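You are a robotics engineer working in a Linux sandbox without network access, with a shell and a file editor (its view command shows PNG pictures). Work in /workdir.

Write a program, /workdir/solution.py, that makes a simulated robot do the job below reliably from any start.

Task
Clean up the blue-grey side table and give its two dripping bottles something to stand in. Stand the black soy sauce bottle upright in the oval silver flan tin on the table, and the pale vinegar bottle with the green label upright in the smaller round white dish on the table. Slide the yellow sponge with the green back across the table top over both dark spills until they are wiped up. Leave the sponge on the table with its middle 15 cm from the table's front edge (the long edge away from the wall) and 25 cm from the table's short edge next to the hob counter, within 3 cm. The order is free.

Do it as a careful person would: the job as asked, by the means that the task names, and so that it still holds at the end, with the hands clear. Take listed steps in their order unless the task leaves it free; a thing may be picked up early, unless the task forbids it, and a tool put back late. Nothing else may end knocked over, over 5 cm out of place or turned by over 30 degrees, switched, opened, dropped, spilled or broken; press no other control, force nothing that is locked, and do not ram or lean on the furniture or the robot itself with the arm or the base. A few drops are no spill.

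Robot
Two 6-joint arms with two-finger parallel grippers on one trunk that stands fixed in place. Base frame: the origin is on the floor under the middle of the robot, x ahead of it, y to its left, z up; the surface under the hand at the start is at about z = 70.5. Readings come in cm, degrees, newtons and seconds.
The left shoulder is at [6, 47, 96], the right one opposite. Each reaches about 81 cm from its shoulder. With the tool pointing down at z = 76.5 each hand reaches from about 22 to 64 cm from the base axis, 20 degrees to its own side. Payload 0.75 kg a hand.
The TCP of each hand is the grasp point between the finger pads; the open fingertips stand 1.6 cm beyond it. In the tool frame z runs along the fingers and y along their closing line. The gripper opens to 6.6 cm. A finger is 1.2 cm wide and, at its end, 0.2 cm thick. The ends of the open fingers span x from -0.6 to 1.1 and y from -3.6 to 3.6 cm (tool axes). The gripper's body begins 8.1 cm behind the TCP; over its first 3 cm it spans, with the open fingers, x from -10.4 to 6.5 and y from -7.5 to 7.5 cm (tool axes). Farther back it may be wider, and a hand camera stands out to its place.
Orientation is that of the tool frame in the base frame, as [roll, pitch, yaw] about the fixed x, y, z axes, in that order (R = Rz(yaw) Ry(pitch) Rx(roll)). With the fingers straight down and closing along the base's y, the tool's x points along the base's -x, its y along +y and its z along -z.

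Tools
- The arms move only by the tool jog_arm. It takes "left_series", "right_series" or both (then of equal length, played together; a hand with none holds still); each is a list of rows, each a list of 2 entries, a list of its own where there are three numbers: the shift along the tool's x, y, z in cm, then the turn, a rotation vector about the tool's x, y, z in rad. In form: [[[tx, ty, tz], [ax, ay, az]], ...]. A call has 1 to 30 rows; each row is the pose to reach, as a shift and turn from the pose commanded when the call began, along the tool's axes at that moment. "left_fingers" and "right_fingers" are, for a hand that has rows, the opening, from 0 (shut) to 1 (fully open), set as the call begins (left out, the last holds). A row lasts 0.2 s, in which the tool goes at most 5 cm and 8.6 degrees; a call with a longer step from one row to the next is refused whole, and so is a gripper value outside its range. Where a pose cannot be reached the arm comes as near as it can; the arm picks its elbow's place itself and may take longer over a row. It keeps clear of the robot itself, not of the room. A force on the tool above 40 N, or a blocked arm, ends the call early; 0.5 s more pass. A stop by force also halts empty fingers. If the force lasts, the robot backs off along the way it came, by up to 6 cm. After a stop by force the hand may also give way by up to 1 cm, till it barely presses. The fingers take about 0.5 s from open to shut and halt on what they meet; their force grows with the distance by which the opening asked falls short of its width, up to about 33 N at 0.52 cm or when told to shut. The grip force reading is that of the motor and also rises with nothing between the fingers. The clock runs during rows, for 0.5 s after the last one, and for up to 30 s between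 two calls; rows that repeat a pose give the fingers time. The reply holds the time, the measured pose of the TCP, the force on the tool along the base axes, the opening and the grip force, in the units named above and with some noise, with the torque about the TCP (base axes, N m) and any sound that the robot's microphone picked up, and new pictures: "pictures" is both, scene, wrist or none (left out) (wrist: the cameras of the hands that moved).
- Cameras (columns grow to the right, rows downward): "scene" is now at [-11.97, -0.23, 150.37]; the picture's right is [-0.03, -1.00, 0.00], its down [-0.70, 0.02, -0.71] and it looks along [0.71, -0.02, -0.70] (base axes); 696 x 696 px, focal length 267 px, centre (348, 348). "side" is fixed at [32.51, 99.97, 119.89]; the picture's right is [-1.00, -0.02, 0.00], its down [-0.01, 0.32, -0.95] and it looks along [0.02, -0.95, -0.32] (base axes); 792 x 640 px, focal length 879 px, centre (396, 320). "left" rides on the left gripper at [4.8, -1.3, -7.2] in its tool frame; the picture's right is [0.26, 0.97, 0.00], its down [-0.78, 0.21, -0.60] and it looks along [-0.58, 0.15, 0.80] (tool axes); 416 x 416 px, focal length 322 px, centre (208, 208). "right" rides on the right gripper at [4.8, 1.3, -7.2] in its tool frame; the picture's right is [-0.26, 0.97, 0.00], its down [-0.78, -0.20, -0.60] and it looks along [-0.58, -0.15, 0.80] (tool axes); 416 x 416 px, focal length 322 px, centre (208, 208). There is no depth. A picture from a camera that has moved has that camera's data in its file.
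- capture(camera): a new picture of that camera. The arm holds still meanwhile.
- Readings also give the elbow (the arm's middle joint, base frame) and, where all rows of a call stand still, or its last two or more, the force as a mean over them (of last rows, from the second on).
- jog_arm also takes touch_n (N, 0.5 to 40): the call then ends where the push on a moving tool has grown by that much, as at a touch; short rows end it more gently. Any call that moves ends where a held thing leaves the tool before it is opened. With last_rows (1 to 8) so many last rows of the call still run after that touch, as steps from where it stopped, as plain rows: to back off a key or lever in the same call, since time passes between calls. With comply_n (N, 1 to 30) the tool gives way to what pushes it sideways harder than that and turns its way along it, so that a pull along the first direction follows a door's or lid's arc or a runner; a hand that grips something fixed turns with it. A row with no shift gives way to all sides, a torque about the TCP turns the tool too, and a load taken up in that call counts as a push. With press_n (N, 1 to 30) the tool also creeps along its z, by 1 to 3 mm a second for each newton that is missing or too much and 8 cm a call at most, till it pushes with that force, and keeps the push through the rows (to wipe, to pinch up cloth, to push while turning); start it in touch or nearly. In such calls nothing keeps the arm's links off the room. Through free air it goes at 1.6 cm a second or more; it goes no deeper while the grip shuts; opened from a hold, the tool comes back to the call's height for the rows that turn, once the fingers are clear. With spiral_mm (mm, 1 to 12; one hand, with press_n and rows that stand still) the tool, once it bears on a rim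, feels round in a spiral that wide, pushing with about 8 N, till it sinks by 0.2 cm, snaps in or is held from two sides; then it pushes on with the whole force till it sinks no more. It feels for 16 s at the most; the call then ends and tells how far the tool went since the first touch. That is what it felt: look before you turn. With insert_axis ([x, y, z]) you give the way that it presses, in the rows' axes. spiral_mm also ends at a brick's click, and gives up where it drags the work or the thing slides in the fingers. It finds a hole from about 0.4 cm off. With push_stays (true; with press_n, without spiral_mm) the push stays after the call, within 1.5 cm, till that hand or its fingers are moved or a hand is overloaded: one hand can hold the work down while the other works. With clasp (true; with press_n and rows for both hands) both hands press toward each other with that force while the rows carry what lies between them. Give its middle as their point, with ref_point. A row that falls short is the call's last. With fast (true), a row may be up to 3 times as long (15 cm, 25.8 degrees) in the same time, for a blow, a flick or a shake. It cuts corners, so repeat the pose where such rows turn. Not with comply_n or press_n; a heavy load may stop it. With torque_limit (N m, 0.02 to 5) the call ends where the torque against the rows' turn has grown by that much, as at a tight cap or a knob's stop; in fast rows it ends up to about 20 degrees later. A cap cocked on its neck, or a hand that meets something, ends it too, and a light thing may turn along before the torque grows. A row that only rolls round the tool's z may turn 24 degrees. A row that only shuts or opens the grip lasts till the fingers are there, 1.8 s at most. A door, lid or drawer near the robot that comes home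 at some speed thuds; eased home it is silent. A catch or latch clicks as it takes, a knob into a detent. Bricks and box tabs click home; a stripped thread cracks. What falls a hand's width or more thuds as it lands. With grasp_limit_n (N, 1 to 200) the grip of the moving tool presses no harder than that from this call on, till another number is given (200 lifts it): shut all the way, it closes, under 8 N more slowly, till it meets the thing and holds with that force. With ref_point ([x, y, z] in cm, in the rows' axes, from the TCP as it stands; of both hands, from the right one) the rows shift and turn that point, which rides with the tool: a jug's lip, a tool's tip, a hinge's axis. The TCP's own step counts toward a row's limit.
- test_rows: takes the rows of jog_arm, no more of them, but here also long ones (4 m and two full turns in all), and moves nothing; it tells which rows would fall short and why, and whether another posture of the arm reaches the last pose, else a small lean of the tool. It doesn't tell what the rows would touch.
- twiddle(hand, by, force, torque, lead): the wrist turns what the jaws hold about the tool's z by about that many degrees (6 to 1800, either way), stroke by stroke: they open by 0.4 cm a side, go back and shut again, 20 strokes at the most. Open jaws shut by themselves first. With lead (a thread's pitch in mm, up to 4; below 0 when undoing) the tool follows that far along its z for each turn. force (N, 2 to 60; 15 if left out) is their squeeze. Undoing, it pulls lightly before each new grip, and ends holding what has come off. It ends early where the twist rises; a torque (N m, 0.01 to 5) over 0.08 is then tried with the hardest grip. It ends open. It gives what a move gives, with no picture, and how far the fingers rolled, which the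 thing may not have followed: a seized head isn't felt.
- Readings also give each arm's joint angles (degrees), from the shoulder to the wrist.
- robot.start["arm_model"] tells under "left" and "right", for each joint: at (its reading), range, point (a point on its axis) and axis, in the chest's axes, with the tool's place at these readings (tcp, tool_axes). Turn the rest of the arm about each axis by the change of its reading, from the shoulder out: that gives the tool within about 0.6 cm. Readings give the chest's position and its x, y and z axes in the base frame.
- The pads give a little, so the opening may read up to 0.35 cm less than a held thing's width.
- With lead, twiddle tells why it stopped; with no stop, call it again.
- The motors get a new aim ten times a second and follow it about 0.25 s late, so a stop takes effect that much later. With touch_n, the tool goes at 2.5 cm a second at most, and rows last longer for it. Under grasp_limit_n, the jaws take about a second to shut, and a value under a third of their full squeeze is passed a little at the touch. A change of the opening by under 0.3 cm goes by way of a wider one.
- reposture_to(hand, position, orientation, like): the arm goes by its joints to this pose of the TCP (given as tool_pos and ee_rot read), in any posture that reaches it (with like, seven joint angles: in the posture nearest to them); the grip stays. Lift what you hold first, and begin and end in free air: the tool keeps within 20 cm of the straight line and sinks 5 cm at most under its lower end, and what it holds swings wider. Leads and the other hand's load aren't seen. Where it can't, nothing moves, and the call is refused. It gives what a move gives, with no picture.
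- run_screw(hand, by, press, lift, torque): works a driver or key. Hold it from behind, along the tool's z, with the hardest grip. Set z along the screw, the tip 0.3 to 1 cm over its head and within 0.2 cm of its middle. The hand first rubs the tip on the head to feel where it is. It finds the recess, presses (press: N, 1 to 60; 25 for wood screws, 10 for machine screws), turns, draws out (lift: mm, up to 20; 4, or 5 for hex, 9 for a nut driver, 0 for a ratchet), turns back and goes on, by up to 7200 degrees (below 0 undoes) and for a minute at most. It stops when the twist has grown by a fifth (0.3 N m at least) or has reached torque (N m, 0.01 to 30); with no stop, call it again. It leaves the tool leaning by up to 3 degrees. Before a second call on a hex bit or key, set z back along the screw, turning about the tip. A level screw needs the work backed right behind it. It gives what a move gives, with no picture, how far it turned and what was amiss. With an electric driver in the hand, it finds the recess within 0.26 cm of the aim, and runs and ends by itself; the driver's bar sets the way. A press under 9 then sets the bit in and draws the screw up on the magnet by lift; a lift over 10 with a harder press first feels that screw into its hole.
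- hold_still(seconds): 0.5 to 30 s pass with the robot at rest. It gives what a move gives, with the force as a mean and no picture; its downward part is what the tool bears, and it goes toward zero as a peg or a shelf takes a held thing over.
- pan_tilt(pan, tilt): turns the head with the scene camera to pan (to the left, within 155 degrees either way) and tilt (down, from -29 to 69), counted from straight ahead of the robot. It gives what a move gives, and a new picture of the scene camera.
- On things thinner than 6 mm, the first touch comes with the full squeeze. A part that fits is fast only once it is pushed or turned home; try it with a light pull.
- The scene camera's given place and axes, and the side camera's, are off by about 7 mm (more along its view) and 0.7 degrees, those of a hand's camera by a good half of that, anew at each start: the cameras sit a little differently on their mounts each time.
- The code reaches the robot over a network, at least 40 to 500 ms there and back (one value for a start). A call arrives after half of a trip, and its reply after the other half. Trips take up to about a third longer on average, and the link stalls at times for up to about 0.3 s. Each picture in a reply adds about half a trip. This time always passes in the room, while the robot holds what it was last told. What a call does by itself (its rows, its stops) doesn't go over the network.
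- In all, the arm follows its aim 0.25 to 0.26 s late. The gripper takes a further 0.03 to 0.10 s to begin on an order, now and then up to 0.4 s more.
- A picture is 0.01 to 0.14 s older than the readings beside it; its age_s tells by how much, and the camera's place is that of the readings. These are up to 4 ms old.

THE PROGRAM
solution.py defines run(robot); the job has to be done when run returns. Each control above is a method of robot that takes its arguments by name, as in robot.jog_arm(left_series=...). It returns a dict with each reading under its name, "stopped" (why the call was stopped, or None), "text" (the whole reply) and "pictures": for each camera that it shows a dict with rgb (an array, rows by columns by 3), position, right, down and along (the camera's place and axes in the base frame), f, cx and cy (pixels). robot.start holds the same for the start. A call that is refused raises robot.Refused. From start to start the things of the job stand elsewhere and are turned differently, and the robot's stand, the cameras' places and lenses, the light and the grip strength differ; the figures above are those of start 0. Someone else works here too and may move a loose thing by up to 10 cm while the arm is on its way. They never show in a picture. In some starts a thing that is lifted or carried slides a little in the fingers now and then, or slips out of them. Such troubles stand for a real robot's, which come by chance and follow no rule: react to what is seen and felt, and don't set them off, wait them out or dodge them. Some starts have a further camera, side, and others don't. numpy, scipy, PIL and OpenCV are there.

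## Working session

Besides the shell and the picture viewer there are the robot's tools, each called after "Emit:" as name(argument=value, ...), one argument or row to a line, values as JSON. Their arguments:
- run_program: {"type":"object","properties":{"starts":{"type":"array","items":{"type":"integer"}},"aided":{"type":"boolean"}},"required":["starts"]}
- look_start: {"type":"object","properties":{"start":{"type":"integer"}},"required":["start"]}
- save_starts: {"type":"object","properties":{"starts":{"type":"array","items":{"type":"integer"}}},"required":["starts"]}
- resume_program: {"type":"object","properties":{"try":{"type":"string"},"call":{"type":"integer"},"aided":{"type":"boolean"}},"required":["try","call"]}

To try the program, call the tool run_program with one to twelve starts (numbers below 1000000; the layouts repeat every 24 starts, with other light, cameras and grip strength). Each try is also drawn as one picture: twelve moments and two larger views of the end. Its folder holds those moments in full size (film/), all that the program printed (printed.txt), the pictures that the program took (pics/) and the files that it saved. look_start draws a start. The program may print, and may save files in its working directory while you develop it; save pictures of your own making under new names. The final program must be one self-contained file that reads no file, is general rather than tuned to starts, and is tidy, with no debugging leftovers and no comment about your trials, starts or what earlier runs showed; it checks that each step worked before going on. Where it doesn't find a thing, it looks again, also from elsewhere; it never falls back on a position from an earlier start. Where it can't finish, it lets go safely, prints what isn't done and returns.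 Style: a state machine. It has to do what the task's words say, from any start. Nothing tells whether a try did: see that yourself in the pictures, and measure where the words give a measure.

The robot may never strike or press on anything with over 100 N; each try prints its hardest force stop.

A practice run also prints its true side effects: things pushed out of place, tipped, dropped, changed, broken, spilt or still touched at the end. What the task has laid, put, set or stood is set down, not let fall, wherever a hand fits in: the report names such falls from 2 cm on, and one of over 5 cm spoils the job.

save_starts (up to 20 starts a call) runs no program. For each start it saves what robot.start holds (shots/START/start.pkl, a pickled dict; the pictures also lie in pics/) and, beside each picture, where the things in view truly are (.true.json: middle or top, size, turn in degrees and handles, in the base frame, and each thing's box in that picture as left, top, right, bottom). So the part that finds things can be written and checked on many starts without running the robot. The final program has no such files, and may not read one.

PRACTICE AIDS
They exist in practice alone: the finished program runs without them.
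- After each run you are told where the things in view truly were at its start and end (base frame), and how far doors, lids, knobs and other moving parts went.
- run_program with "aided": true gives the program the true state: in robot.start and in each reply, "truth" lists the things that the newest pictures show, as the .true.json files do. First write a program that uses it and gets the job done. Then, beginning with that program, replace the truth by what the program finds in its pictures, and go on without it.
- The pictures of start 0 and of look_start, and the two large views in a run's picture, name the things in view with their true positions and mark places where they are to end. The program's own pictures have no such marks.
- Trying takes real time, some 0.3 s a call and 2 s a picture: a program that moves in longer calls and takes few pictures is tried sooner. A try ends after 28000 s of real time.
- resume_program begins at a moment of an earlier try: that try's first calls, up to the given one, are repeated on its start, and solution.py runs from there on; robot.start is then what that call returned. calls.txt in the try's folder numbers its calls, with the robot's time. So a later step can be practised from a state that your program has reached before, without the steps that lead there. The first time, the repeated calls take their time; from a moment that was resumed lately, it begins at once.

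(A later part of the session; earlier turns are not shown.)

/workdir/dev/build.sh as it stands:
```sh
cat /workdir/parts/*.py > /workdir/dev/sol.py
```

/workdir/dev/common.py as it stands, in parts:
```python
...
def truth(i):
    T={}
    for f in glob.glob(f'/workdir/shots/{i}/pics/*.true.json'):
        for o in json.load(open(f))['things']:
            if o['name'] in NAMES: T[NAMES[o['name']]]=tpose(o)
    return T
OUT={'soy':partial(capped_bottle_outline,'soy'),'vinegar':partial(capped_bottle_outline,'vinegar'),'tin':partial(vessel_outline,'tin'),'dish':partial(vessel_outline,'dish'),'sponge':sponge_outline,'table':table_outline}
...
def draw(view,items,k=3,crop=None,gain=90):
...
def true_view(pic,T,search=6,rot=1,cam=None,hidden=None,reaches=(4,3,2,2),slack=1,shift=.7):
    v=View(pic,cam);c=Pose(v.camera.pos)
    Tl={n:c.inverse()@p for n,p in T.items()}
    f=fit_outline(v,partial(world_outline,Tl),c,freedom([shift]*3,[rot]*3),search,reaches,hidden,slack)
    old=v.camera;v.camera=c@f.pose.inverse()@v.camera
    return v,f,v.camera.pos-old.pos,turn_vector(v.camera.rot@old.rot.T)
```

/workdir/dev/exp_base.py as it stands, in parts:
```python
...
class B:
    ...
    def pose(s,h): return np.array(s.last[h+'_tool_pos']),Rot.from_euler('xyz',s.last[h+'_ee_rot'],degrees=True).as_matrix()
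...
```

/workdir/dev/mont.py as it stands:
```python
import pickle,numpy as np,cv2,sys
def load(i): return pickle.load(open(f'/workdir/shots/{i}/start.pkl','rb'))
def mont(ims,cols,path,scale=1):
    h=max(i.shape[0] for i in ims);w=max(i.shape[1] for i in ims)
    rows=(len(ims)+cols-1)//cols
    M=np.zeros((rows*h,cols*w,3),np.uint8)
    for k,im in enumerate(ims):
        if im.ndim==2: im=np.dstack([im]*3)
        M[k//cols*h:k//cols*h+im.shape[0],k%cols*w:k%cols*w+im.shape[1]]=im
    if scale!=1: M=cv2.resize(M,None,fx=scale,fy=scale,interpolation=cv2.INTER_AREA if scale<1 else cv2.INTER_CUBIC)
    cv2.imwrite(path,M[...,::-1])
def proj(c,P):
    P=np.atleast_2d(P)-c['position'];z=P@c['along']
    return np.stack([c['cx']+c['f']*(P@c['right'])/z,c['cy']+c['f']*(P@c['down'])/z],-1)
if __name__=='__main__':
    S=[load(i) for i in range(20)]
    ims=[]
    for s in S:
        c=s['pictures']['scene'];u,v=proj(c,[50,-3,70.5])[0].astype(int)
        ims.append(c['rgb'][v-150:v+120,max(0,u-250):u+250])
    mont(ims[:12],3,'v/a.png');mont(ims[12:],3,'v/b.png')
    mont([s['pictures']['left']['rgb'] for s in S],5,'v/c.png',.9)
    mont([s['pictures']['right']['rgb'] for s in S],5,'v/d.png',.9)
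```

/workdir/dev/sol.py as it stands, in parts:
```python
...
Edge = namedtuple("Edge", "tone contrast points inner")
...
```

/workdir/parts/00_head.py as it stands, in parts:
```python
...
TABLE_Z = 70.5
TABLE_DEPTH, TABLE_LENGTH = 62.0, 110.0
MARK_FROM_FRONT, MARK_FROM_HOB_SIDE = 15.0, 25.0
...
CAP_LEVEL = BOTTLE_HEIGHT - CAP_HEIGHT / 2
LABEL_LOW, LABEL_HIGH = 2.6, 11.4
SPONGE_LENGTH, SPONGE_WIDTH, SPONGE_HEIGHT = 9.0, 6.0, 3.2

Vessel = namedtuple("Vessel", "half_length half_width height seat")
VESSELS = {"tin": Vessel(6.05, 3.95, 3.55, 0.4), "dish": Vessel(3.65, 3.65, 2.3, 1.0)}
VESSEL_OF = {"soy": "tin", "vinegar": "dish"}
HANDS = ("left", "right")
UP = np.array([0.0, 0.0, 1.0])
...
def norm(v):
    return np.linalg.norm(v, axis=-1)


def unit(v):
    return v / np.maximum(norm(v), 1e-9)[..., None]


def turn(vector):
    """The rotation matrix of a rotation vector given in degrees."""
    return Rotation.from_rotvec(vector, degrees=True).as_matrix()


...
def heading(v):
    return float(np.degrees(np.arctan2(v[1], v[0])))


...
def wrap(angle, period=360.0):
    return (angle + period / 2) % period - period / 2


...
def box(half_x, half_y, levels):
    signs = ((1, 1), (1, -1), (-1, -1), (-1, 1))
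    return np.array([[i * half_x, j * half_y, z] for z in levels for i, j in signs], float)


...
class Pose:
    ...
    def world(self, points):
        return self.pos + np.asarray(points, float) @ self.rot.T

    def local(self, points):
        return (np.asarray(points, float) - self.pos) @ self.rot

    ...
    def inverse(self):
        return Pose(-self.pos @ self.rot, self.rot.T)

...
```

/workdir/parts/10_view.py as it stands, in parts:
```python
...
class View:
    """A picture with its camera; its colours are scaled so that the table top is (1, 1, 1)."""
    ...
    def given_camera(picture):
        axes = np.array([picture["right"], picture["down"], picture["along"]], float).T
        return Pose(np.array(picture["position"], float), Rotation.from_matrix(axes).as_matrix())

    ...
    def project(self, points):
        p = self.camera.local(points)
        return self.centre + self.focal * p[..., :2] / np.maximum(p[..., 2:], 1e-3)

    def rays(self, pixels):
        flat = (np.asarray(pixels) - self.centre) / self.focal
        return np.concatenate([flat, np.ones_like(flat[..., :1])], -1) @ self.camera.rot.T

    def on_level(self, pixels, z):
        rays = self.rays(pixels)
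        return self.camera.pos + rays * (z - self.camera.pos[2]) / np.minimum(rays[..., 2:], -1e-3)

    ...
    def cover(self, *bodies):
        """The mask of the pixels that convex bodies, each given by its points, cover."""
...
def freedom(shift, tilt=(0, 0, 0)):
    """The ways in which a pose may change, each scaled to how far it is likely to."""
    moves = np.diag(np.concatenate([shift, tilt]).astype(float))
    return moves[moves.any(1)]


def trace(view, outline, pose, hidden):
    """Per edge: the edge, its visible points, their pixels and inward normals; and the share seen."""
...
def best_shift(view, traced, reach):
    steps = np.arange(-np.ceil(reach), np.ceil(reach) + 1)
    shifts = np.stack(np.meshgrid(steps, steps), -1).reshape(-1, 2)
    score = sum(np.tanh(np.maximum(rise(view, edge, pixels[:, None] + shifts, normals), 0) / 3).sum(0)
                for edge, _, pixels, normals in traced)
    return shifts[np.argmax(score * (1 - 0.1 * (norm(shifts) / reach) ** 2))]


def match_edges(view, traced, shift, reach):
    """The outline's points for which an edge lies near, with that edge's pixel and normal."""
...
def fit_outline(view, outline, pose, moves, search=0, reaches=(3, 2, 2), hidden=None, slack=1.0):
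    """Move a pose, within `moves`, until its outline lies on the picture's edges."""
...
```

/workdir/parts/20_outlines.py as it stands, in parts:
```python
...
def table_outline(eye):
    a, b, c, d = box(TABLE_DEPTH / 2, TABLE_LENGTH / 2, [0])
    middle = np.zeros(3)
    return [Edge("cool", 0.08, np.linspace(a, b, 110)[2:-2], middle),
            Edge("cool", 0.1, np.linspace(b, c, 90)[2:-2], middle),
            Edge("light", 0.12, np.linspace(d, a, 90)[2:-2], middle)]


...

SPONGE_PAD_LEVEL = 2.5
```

View /workdir/v/a.png

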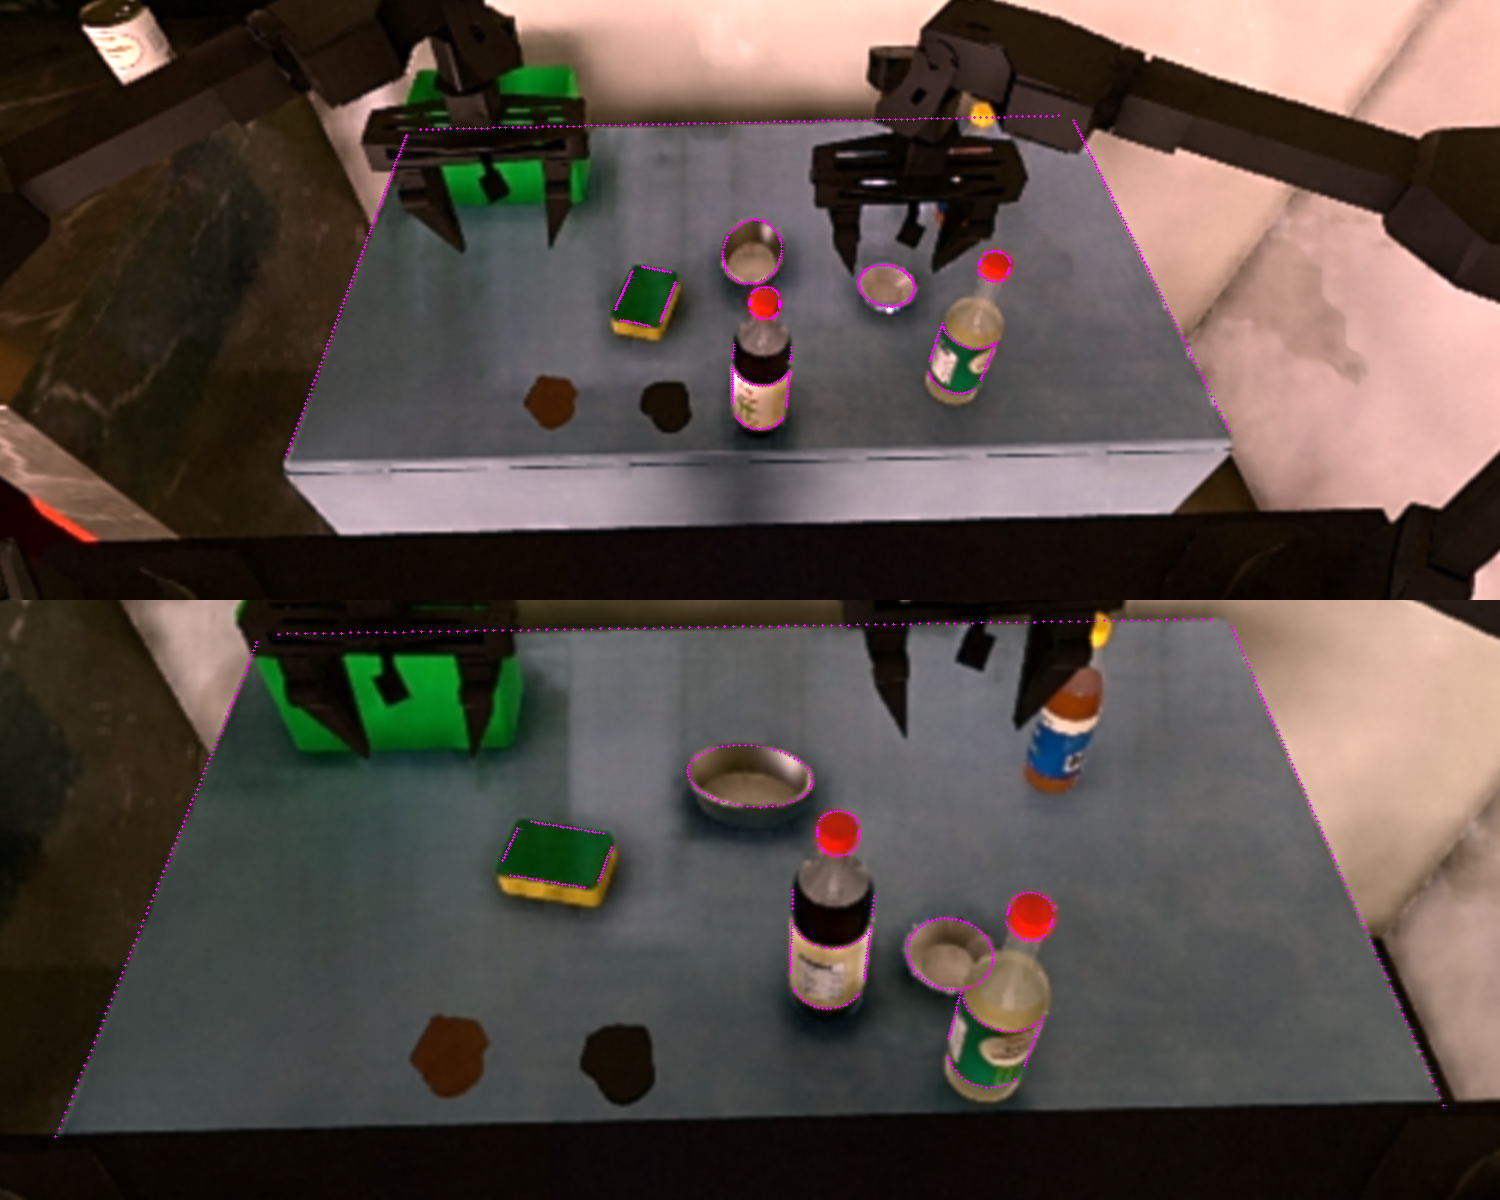

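```bash
cd /workdir/dev; cat > t7.py <<'E'
from common import *
res={};D=[];tab={}
for i in range(20):
    T=truth(i);t=T.pop('table');v,f,dp,dr=true_view(load(i)['pictures']['scene'],T,rot=.45,shift=.5);D.append(np.r_[dp,dr])
    for n,p in T.items():
        tr,_=trace(v,OUT[n],p,None)
        for k,q in enumerate(tr):
            P,tg,nn=match_edges(v,[q],0,2)
            if len(P)>.4*len(q[1]): res.setdefault((n,k),[]).append(np.median(np.sum(nn*(tg-v.project(p.world(P))),1)))
    o=lambda e: table_outline(e)+[Edge('dark',.15,np.linspace([-31,-54,0],[-31,54,0],100),np.zeros(3))]
    for k,q in enumerate(trace(v,o,t,None)[0]):
        P,tg,nn=match_edges(v,[q],0,5);W=t.local(v.on_level(tg,70.5));ax=0 if k in(0,3) else 1
        for s in(-1,1):
            m=P[:,1-ax]*s>0
            if m.sum()>12: tab.setdefault((k,s),[]).append(np.median(W[m,ax]))
print(np.mean(D,0),np.std(D,0))
for k,r in res.items(): print(k,len(r),np.median(r).round(2),np.std(r).round(2),end=' | ')
print()
for k,r in sorted(tab.items()): print(k,len(r),np.median(r).round(2),np.std(r).round(2))
# fingers
def line(v,a,b,inner):
    a,b=np.array(a,float),np.array(b,float)
    for reach in(6,3,2):
        px=np.linspace(a,b,40)[4:-4];n=unit((b-a)[::-1]*[1,-1]);n*=np.sign(n@(inner-a));e=Edge('dark',.1,None,None)
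        P,tg,nn=match_edges(v,[(e,px,px,np.tile(n,(len(px),1)))],0,reach)
        if len(P)<20: return None
        l=cv2.fitLine(tg.astype(np.float32),cv2.DIST_L1,0,.01,.01).ravel();d,p=l[:2],l[2:];a,b=p+d*((a-p)@d),p+d*((b-p)@d)
    return np.cross([*a,1],[*b,1])
def X(l,m): p=np.cross(l,m);return p[:2]/p[2]
G={'near':[(10,305),(95,144),(96,113),(2,121)],'far':[(335,405),(294,190),(307,165),(410,233)]}
out={}
for i in range(20):
  for h in('left','right'):
    pic=dict(load(i)['pictures'][h]);w=View(pic);wh=np.median(cv2.GaussianBlur(pic['rgb'].astype(np.float32),(0,0),.6)/(w.rgb+1e-6),(0,1))
    if h=='right': pic['rgb']=pic['rgb'][:,::-1].copy()
    v=View(pic,white=wh)
    for n,g in G.items():
        g=np.array(g,float);inner=g.mean(0);tr=[]
        for a,b in zip(g,g[1:]):
            nn=unit((b-a)[::-1]*[1,-1]);nn*=np.sign(nn@(inner-a));px=np.linspace(a,b,60);px=px[norm(px-g[1])<70];tr.append((Edge('dark',.1,None,None),px,px,np.tile(nn,(len(px),1))))
        g=g+best_shift(v,tr,40);inner=g.mean(0)
        Ls=[line(v,g[1]+unit(g[0]-g[1])*120,g[1],inner),line(v,g[1],g[2],inner),line(v,g[2],g[2]+unit(g[3]-g[2])*65,inner)]
        if any(l is None for l in Ls): continue
        out.setdefault((n,h),[]).append(np.r_[X(Ls[0],Ls[1]),X(Ls[1],Ls[2]),wrap(heading([Ls[0][1],-Ls[0][0]]),180),wrap(heading([Ls[2][1],-Ls[2][0]]),180)])
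for k,r in out.items(): print(k,len(r),np.mean(r,0),np.std(r,0))
s=load(0);c=View.given_camera(s['pictures']['left']);M=Pose(np.array([4.83,-1.29,-7.21]),Rotation.from_matrix(np.array([[.2561,.9666,0],[-.7756,.2055,-.5968],[-.5769,.1528,.8024]]).T).as_matrix())
v=View(s['pictures']['left'],M,white=np.ones(3))
for y in (3.3,3.4):
  for n,sg in(('near',-1),('far',1)):
    m=np.mean(out[n,'left']+out[n,'right'],0)
    def hit(px,y): r=v.rays(px);return M.pos+r*(y-M.pos[1])/r[1]
    d=np.array([np.cos(np.radians(m[4])),np.sin(np.radians(m[4]))]);d*=np.sign(d[1])
    d2=np.array([np.cos(np.radians(m[5])),np.sin(np.radians(m[5]))])*sg;r=v.rays(m[2:4]+d2*80)
    print(y,n,hit(m[:2],sg*y),hit(m[2:4],sg*y),hit(m[:2]+d*120,sg*y),[M.pos+r*(z-M.pos[2])/r[2] for z in(.6,.2)])
E
python3 t7.py
```

```text
[-0.16  0.03 -0.02  0.02  0.16 -0.06] [0.38 0.28 0.52 0.25 0.28 0.42]
('soy', 0) 20 -0.05 0.1 | ('soy', 1) 20 -0.36 0.13 | ('soy', 2) 20 -0.03 0.11 | ('soy', 3) 20 -0.1 0.22 | ('soy', 4) 20 0.46 0.47 | ('soy', 5) 20 0.32 0.14 | ('soy', 6) 20 -0.07 0.13 | ('soy', 7) 20 0.06 0.14 | ('soy', 8) 20 0.06 0.08 | ('soy', 9) 20 0.33 0.1 | ('tin', 0) 20 -0.4 0.15 | ('vinegar', 0) 20 0.23 0.26 | ('vinegar', 1) 20 0.03 0.13 | ('vinegar', 2) 10 0.76 0.66 | ('vinegar', 4) 20 0.01 0.08 | ('vinegar', 5) 20 0.0 0.11 | ('vinegar', 6) 20 0.17 0.11 | ('vinegar', 7) 20 0.24 0.11 | ('dish', 0) 19 -0.05 0.17 | ('sponge', 0) 20 -0.17 0.19 | ('sponge', 1) 20 -0.18 0.15 | ('sponge', 2) 20 -0.25 0.4 | ('sponge', 3) 20 -0.23 0.35 | ('vinegar', 3) 13 0.47 0.51 | 
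(0, -1) 20 30.91 0.41
(0, 1) 20 31.15 0.3
(1, -1) 20 -54.62 0.52
(1, 1) 20 -54.59 0.09
(2, -1) 20 54.57 0.11
(2, 1) 20 54.67 0.25
(3, -1) 15 -30.68 0.64
(3, 1) 15 -30.78 0.66
('near', 'left') 18 [ 98.17 143.71 100.06 109.65 -61.82  -5.82] [ 9.56  8.1  10.21  9.2   1.27  3.92]
('far', 'left') 20 [306.14 192.05 320.89 164.54  78.21  33.03] [10.44  6.79 11.65  7.62  1.17  4.99]
('near', 'right') 16 [ 95.34 142.19  96.96 108.21 -61.32  -4.  ] [11.56  8.43 12.27  9.84  1.62  2.39]
('far', 'right') 20 [301.21 189.54 316.12 162.11  78.62  33.14] [6.62 7.78 7.11 8.69 0.84 5.89]
3.3 near [ 0.18 -3.3   1.21] [ 1.21 -3.3   1.16] [-0.19 -3.3  -2.7 ] [array([ 0.76, -5.07,  0.6 ]), array([ 0.97, -4.88,  0.2 ])]
3.3 far [-0.08  3.3   1.67] [0.99 3.3  1.66] [-0.92  3.3  -2.32] [array([0.61, 5.38, 0.6 ]), array([0.82, 5.04, 0.2 ])]
3.4 near [-0.06 -3.4   1.63] [ 1.03 -3.4   1.58] [-0.44 -3.4  -2.48] [array([ 0.76, -5.07,  0.6 ]), array([ 0.97, -4.88,  0.2 ])]
3.4 far [-0.18  3.4   1.87] [0.91 3.4  1.85] [-1.05  3.4  -2.21] [array([0.61, 5.38, 0.6 ]), array([0.82, 5.04, 0.2 ])]
```

```bash
cd /workdir/parts; python3 - <<'E'
s=open('20_outlines.py').read()
s=s.replace("box(TABLE_DEPTH / 2, TABLE_LENGTH / 2, [0])","box(TABLE_DEPTH / 2 - TABLE_BEVEL, TABLE_LENGTH / 2 - TABLE_BEVEL, [0])")
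s=s.replace('''SPONGE_PAD_LEVEL = 2.5
''','''def finger_corners(side):
    """An open finger's outline in the tool frame: up its pad, across its tip, down its back."""
    return np.array([[-0.65, 3.35, -2.4], [-0.05, 3.35, 1.6], [1.05, 3.35, 1.6], [1.13, 4.68, -0.23]]) * [1, side, 1]


def finger_outline(eye):
    edges = []
    for side in (-1, 1):
        corners = finger_corners(side)
        for a, b, count in zip(corners, corners[1:], (40, 16, 28)):
            edges.append(Edge("dark", 0.12, np.linspace(a, b, count)[2:-2], corners.mean(0)))
    return edges

''')
open('20_outlines.py','w').write(s)
s=open('00_head.py').read()
s=s.replace("TABLE_DEPTH, TABLE_LENGTH = 62.0, 110.0","TABLE_DEPTH, TABLE_LENGTH, TABLE_BEVEL = 62.0, 110.0, 0.35")
s=s.replace("SPONGE_HEIGHT = 9.0, 6.0, 3.2\n","SPONGE_HEIGHT = 9.0, 6.0, 3.2\nSPONGE_PAD_LEVEL = 2.5\n").replace("Vessel(6.05, 3.95, 3.55","Vessel(6.15, 4.08, 3.55").replace("2.6, 11.4","2.6, 11.5")
open('00_head.py','w').write(s)
E
cd ../dev; sh build.sh; cat >> common.py <<'E'
def tool(s,h): return Pose(np.array(s[h+'_tool_pos']),Rotation.from_euler('xyz',s[h+'_ee_rot'],degrees=True).as_matrix())
def mount_of(s,h):
    pic=s['pictures'][h];v=View(pic);t=tool(s,h)
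    f=fit_outline(v,finger_outline,t,freedom([.3]*3,[.3]*3),35,(10,6,3,2),slack=2)
    return f.pose.inverse()@v.camera,f
def fmask(v,tp):
    return v.cover(*[tp.world(np.array([[-.2,3.25,1.75],[1.2,3.25,1.75],[1.2,3.7,1.75],[-1.2,3.25,-4.5],[2.4,3.25,-4.5],[2.4,7,-4.5],[-1.2,7,-4.5]])*[1,s,1]) for s in(-1,1)])
E
cat > t8.py <<'E'
from common import *
ims=[]
for i in range(20):
  s=load(i);T=truth(i)
  for h in HANDS:
    M,f=mount_of(s,h);t=tool(s,h);pic=s['pictures'][h];v0=View(pic,t@M)
    v,g,dp,dr=true_view(pic,T,45,3,t@M,fmask(v0,t),(14,10,7,5,3,2,2),1.5,1.)
    tt=v.camera@M.inverse();az=turn(UP*heading(t.pos-[6,47 if h=='left' else -47,0]))
    print(i,h[0],'fing %.2f'%f.support,M.pos-t.local(pic['position']),'w %.2f'%g.support,'dp',(tt.pos-t.pos)@az,'dr',dr@az)
    if i in(1,5,8,12): ims.append(draw(v,[(OUT[n],p) for n,p in T.items()]+[(finger_outline,tt)],1))
mont(ims,4,'/workdir/v/a.png')
E
python3 t8.py
```

```text
0 l fing 0.99 [ 0.34  0.27 -0.49] w 0.82 dp [ 0.24  0.23 -0.18] dr [-1.37 -0.38 -3.22]
0 r fing 0.99 [ 0.27 -0.14 -0.34] w 0.90 dp [ 0.45 -0.11 -0.15] dr [-2.99  0.66  5.06]
1 l fing 0.93 [0.01 0.17 0.37] w 0.65 dp [ 0.45  0.3  -0.58] dr [-0.71  3.36  4.83]
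1 r fing 0.89 [ 0.03  0.2  -0.24] w 0.85 dp [ 0.67  0.51 -0.15] dr [-2.08 -2.37  1.56]
2 l fing 0.81 [-0.44 -0.03  0.54] w 0.69 dp [-1.59  2.67 -0.7 ] dr [-1.48  2.07  0.04]
2 r fing 0.77 [-0.05  0.09 -0.17] w 0.92 dp [ 0.27 -0.25 -0.18] dr [-0.82  0.38 -1.44]
3 l fing 0.78 [ 0.33 -0.07 -0.43] w 0.80 dp [ 2.16 -0.52  0.  ] dr [ 1.31  2.85 -0.69]
3 r fing 0.90 [-0.15 -0.16 -0.17] w 0.76 dp [0.13 0.02 0.12] dr [ 1.08 -0.26 -1.09]
4 l fing 0.92 [-0.06  0.14 -0.33] w 0.76 dp [-0.04 -0.42 -0.02] dr [-5.33 -0.95 -1.4 ]
4 r fing 0.89 [-0.38  0.12 -0.28] w 0.79 dp [0.39 0.49 0.07] dr [ 0.87 -1.54 -2.22]
5 l fing 0.51 [-0.6  -0.09  0.64] w 0.69 dp [ 0.44  0.08 -1.93] dr [-0.78 -0.49  4.56]
5 r fing 1.00 [ 0.74 -0.12 -0.37] w 0.87 dp [0.41 0.04 0.08] dr [ 1.93 -0.36 -2.96]
6 l fing 1.00 [-0.31 -0.05  0.5 ] w 0.59 dp [-0.01 -0.77 -1.29] dr [1.53 0.73 0.99]
6 r fing 0.94 [-0.43 -0.73  0.04] w 0.85 dp [ 0.36 -0.12 -0.11] dr [ 0.28 -0.23  1.26]
7 l fing 0.92 [0.14 0.3  0.1 ] w 0.63 dp [-0.36  0.72 -1.15] dr [-1.77  0.1   2.97]
7 r fing 0.88 [ 0.53 -0.3  -0.04] w 0.86 dp [ 0.17 -0.14 -0.3 ] dr [-0.15  0.56  1.91]
8 l fing 0.98 [0.59 0.32 0.26] w 0.81 dp [ 0.27  0.77 -0.1 ] dr [ 1.19  2.89 -0.91]
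8 r fing 0.89 [ 0.12  0.01 -0.37] w 0.99 dp [ 0.85  0.11 -0.25] dr [-6.42 -0.82  5.23]
9 l fing 0.94 [-0.51 -0.26  0.07] w 0.71 dp [ 0.26 -0.06 -0.12] dr [-1.49  0.68  2.58]
9 r fing 0.82 [ 0.21 -0.28 -0.79] w 0.87 dp [ 0.7   0.21 -0.1 ] dr [-2.22 -1.66  3.25]
10 l fing 0.87 [-0.02  0.25 -0.19] w 0.74 dp [ 0.3   0.02 -0.54] dr [-1.83 -0.04  2.54]
10 r fing 0.94 [ 0.6  -0.07 -0.24] w 0.86 dp [0.5  0.82 0.01] dr [ 2.01 -2.8   0.02]
11 l fing 0.89 [ 0.03 -0.38 -0.71] w 0.71 dp [ 0.82 -0.18 -0.6 ] dr [ 2.87 -0.3   0.76]
11 r fing 0.94 [ 0.09 -0.19  0.05] w 0.92 dp [-0.16 -0.45 -0.25] dr [ 1.59  2.56 -2.02]
12 l fing 1.00 [ 0.38  0.2  -0.79] w 0.73 dp [0.35 0.12 0.22] dr [ 0.98 -1.29 -0.08]
12 r fing 1.00 [-0.02 -0.27 -0.24] w 0.96 dp [-0.17  0.08  0.08] dr [ 6.84 -0.03 -5.43]
13 l fing 1.00 [ 0.28  0.37 -0.68] w 0.71 dp [-0.05  0.32 -0.05] dr [-1.53  0.14  4.26]
13 r fing 0.85 [-0.28 -0.36 -0.  ] w 0.85 dp [0.56 0.31 0.02] dr [-2.36 -1.92 -1.09]
14 l fing 0.94 [-0.13  0.35 -0.19] w 0.69 dp [-0.02  0.16 -0.1 ] dr [-2.91 -0.91  0.82]
14 r fing 0.95 [-0.06 -0.41  0.42] w 0.91 dp [ 0.1  -0.18 -0.12] dr [1.   1.03 3.24]
15 l fing 0.91 [-0.25  0.33  0.51] w 0.67 dp [ 0.36  0.24 -0.86] dr [-1.86  2.58  0.75]
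15 r fing 0.92 [ 0.4  -0.1  -0.23] w 0.92 dp [ 0.06  0.33 -0.12] dr [ 2.48 -0.37 -4.86]
16 l fing 0.94 [ 0.29 -0.05 -0.39] w 0.61 dp [ 0.6  -0.47 -0.63] dr [-2.03 -0.12  4.19]
16 r fing 0.96 [ 0.35 -0.17 -0.45] w 0.86 dp [0.02 0.28 0.03] dr [ 2.48 -1.26 -0.79]
17 l fing 0.90 [ 0.17 -0.12  0.47] w 0.66 dp [ 0.86 -0.46 -1.56] dr [3.62 2.29 1.26]
17 r fing 0.91 [-0.19 -0.35  0.37] w 0.87 dp [-0.14 -0.5  -0.13] dr [1.26 1.78 3.58]
18 l fing 0.90 [ 0.3   0.32 -0.17] w 0.46 dp [1.61 0.6  0.73] dr [-1.38  4.96  1.  ]
18 r fing 1.00 [-0.04 -0.62 -0.2 ] w 0.77 dp [ 0.1  -0.02 -0.22] dr [ 0.57  0.24 -3.91]
19 l fing 0.94 [ 0.37 -0.28 -0.63] w 0.60 dp [ 0.28  0.12 -1.29] dr [0.21 1.19 3.11]
19 r fing 0.91 [-0.3  -0.32  0.12] w 0.82 dp [-0.37 -0.89  0.09] dr [ 1.05  3.6  -2.55]
```

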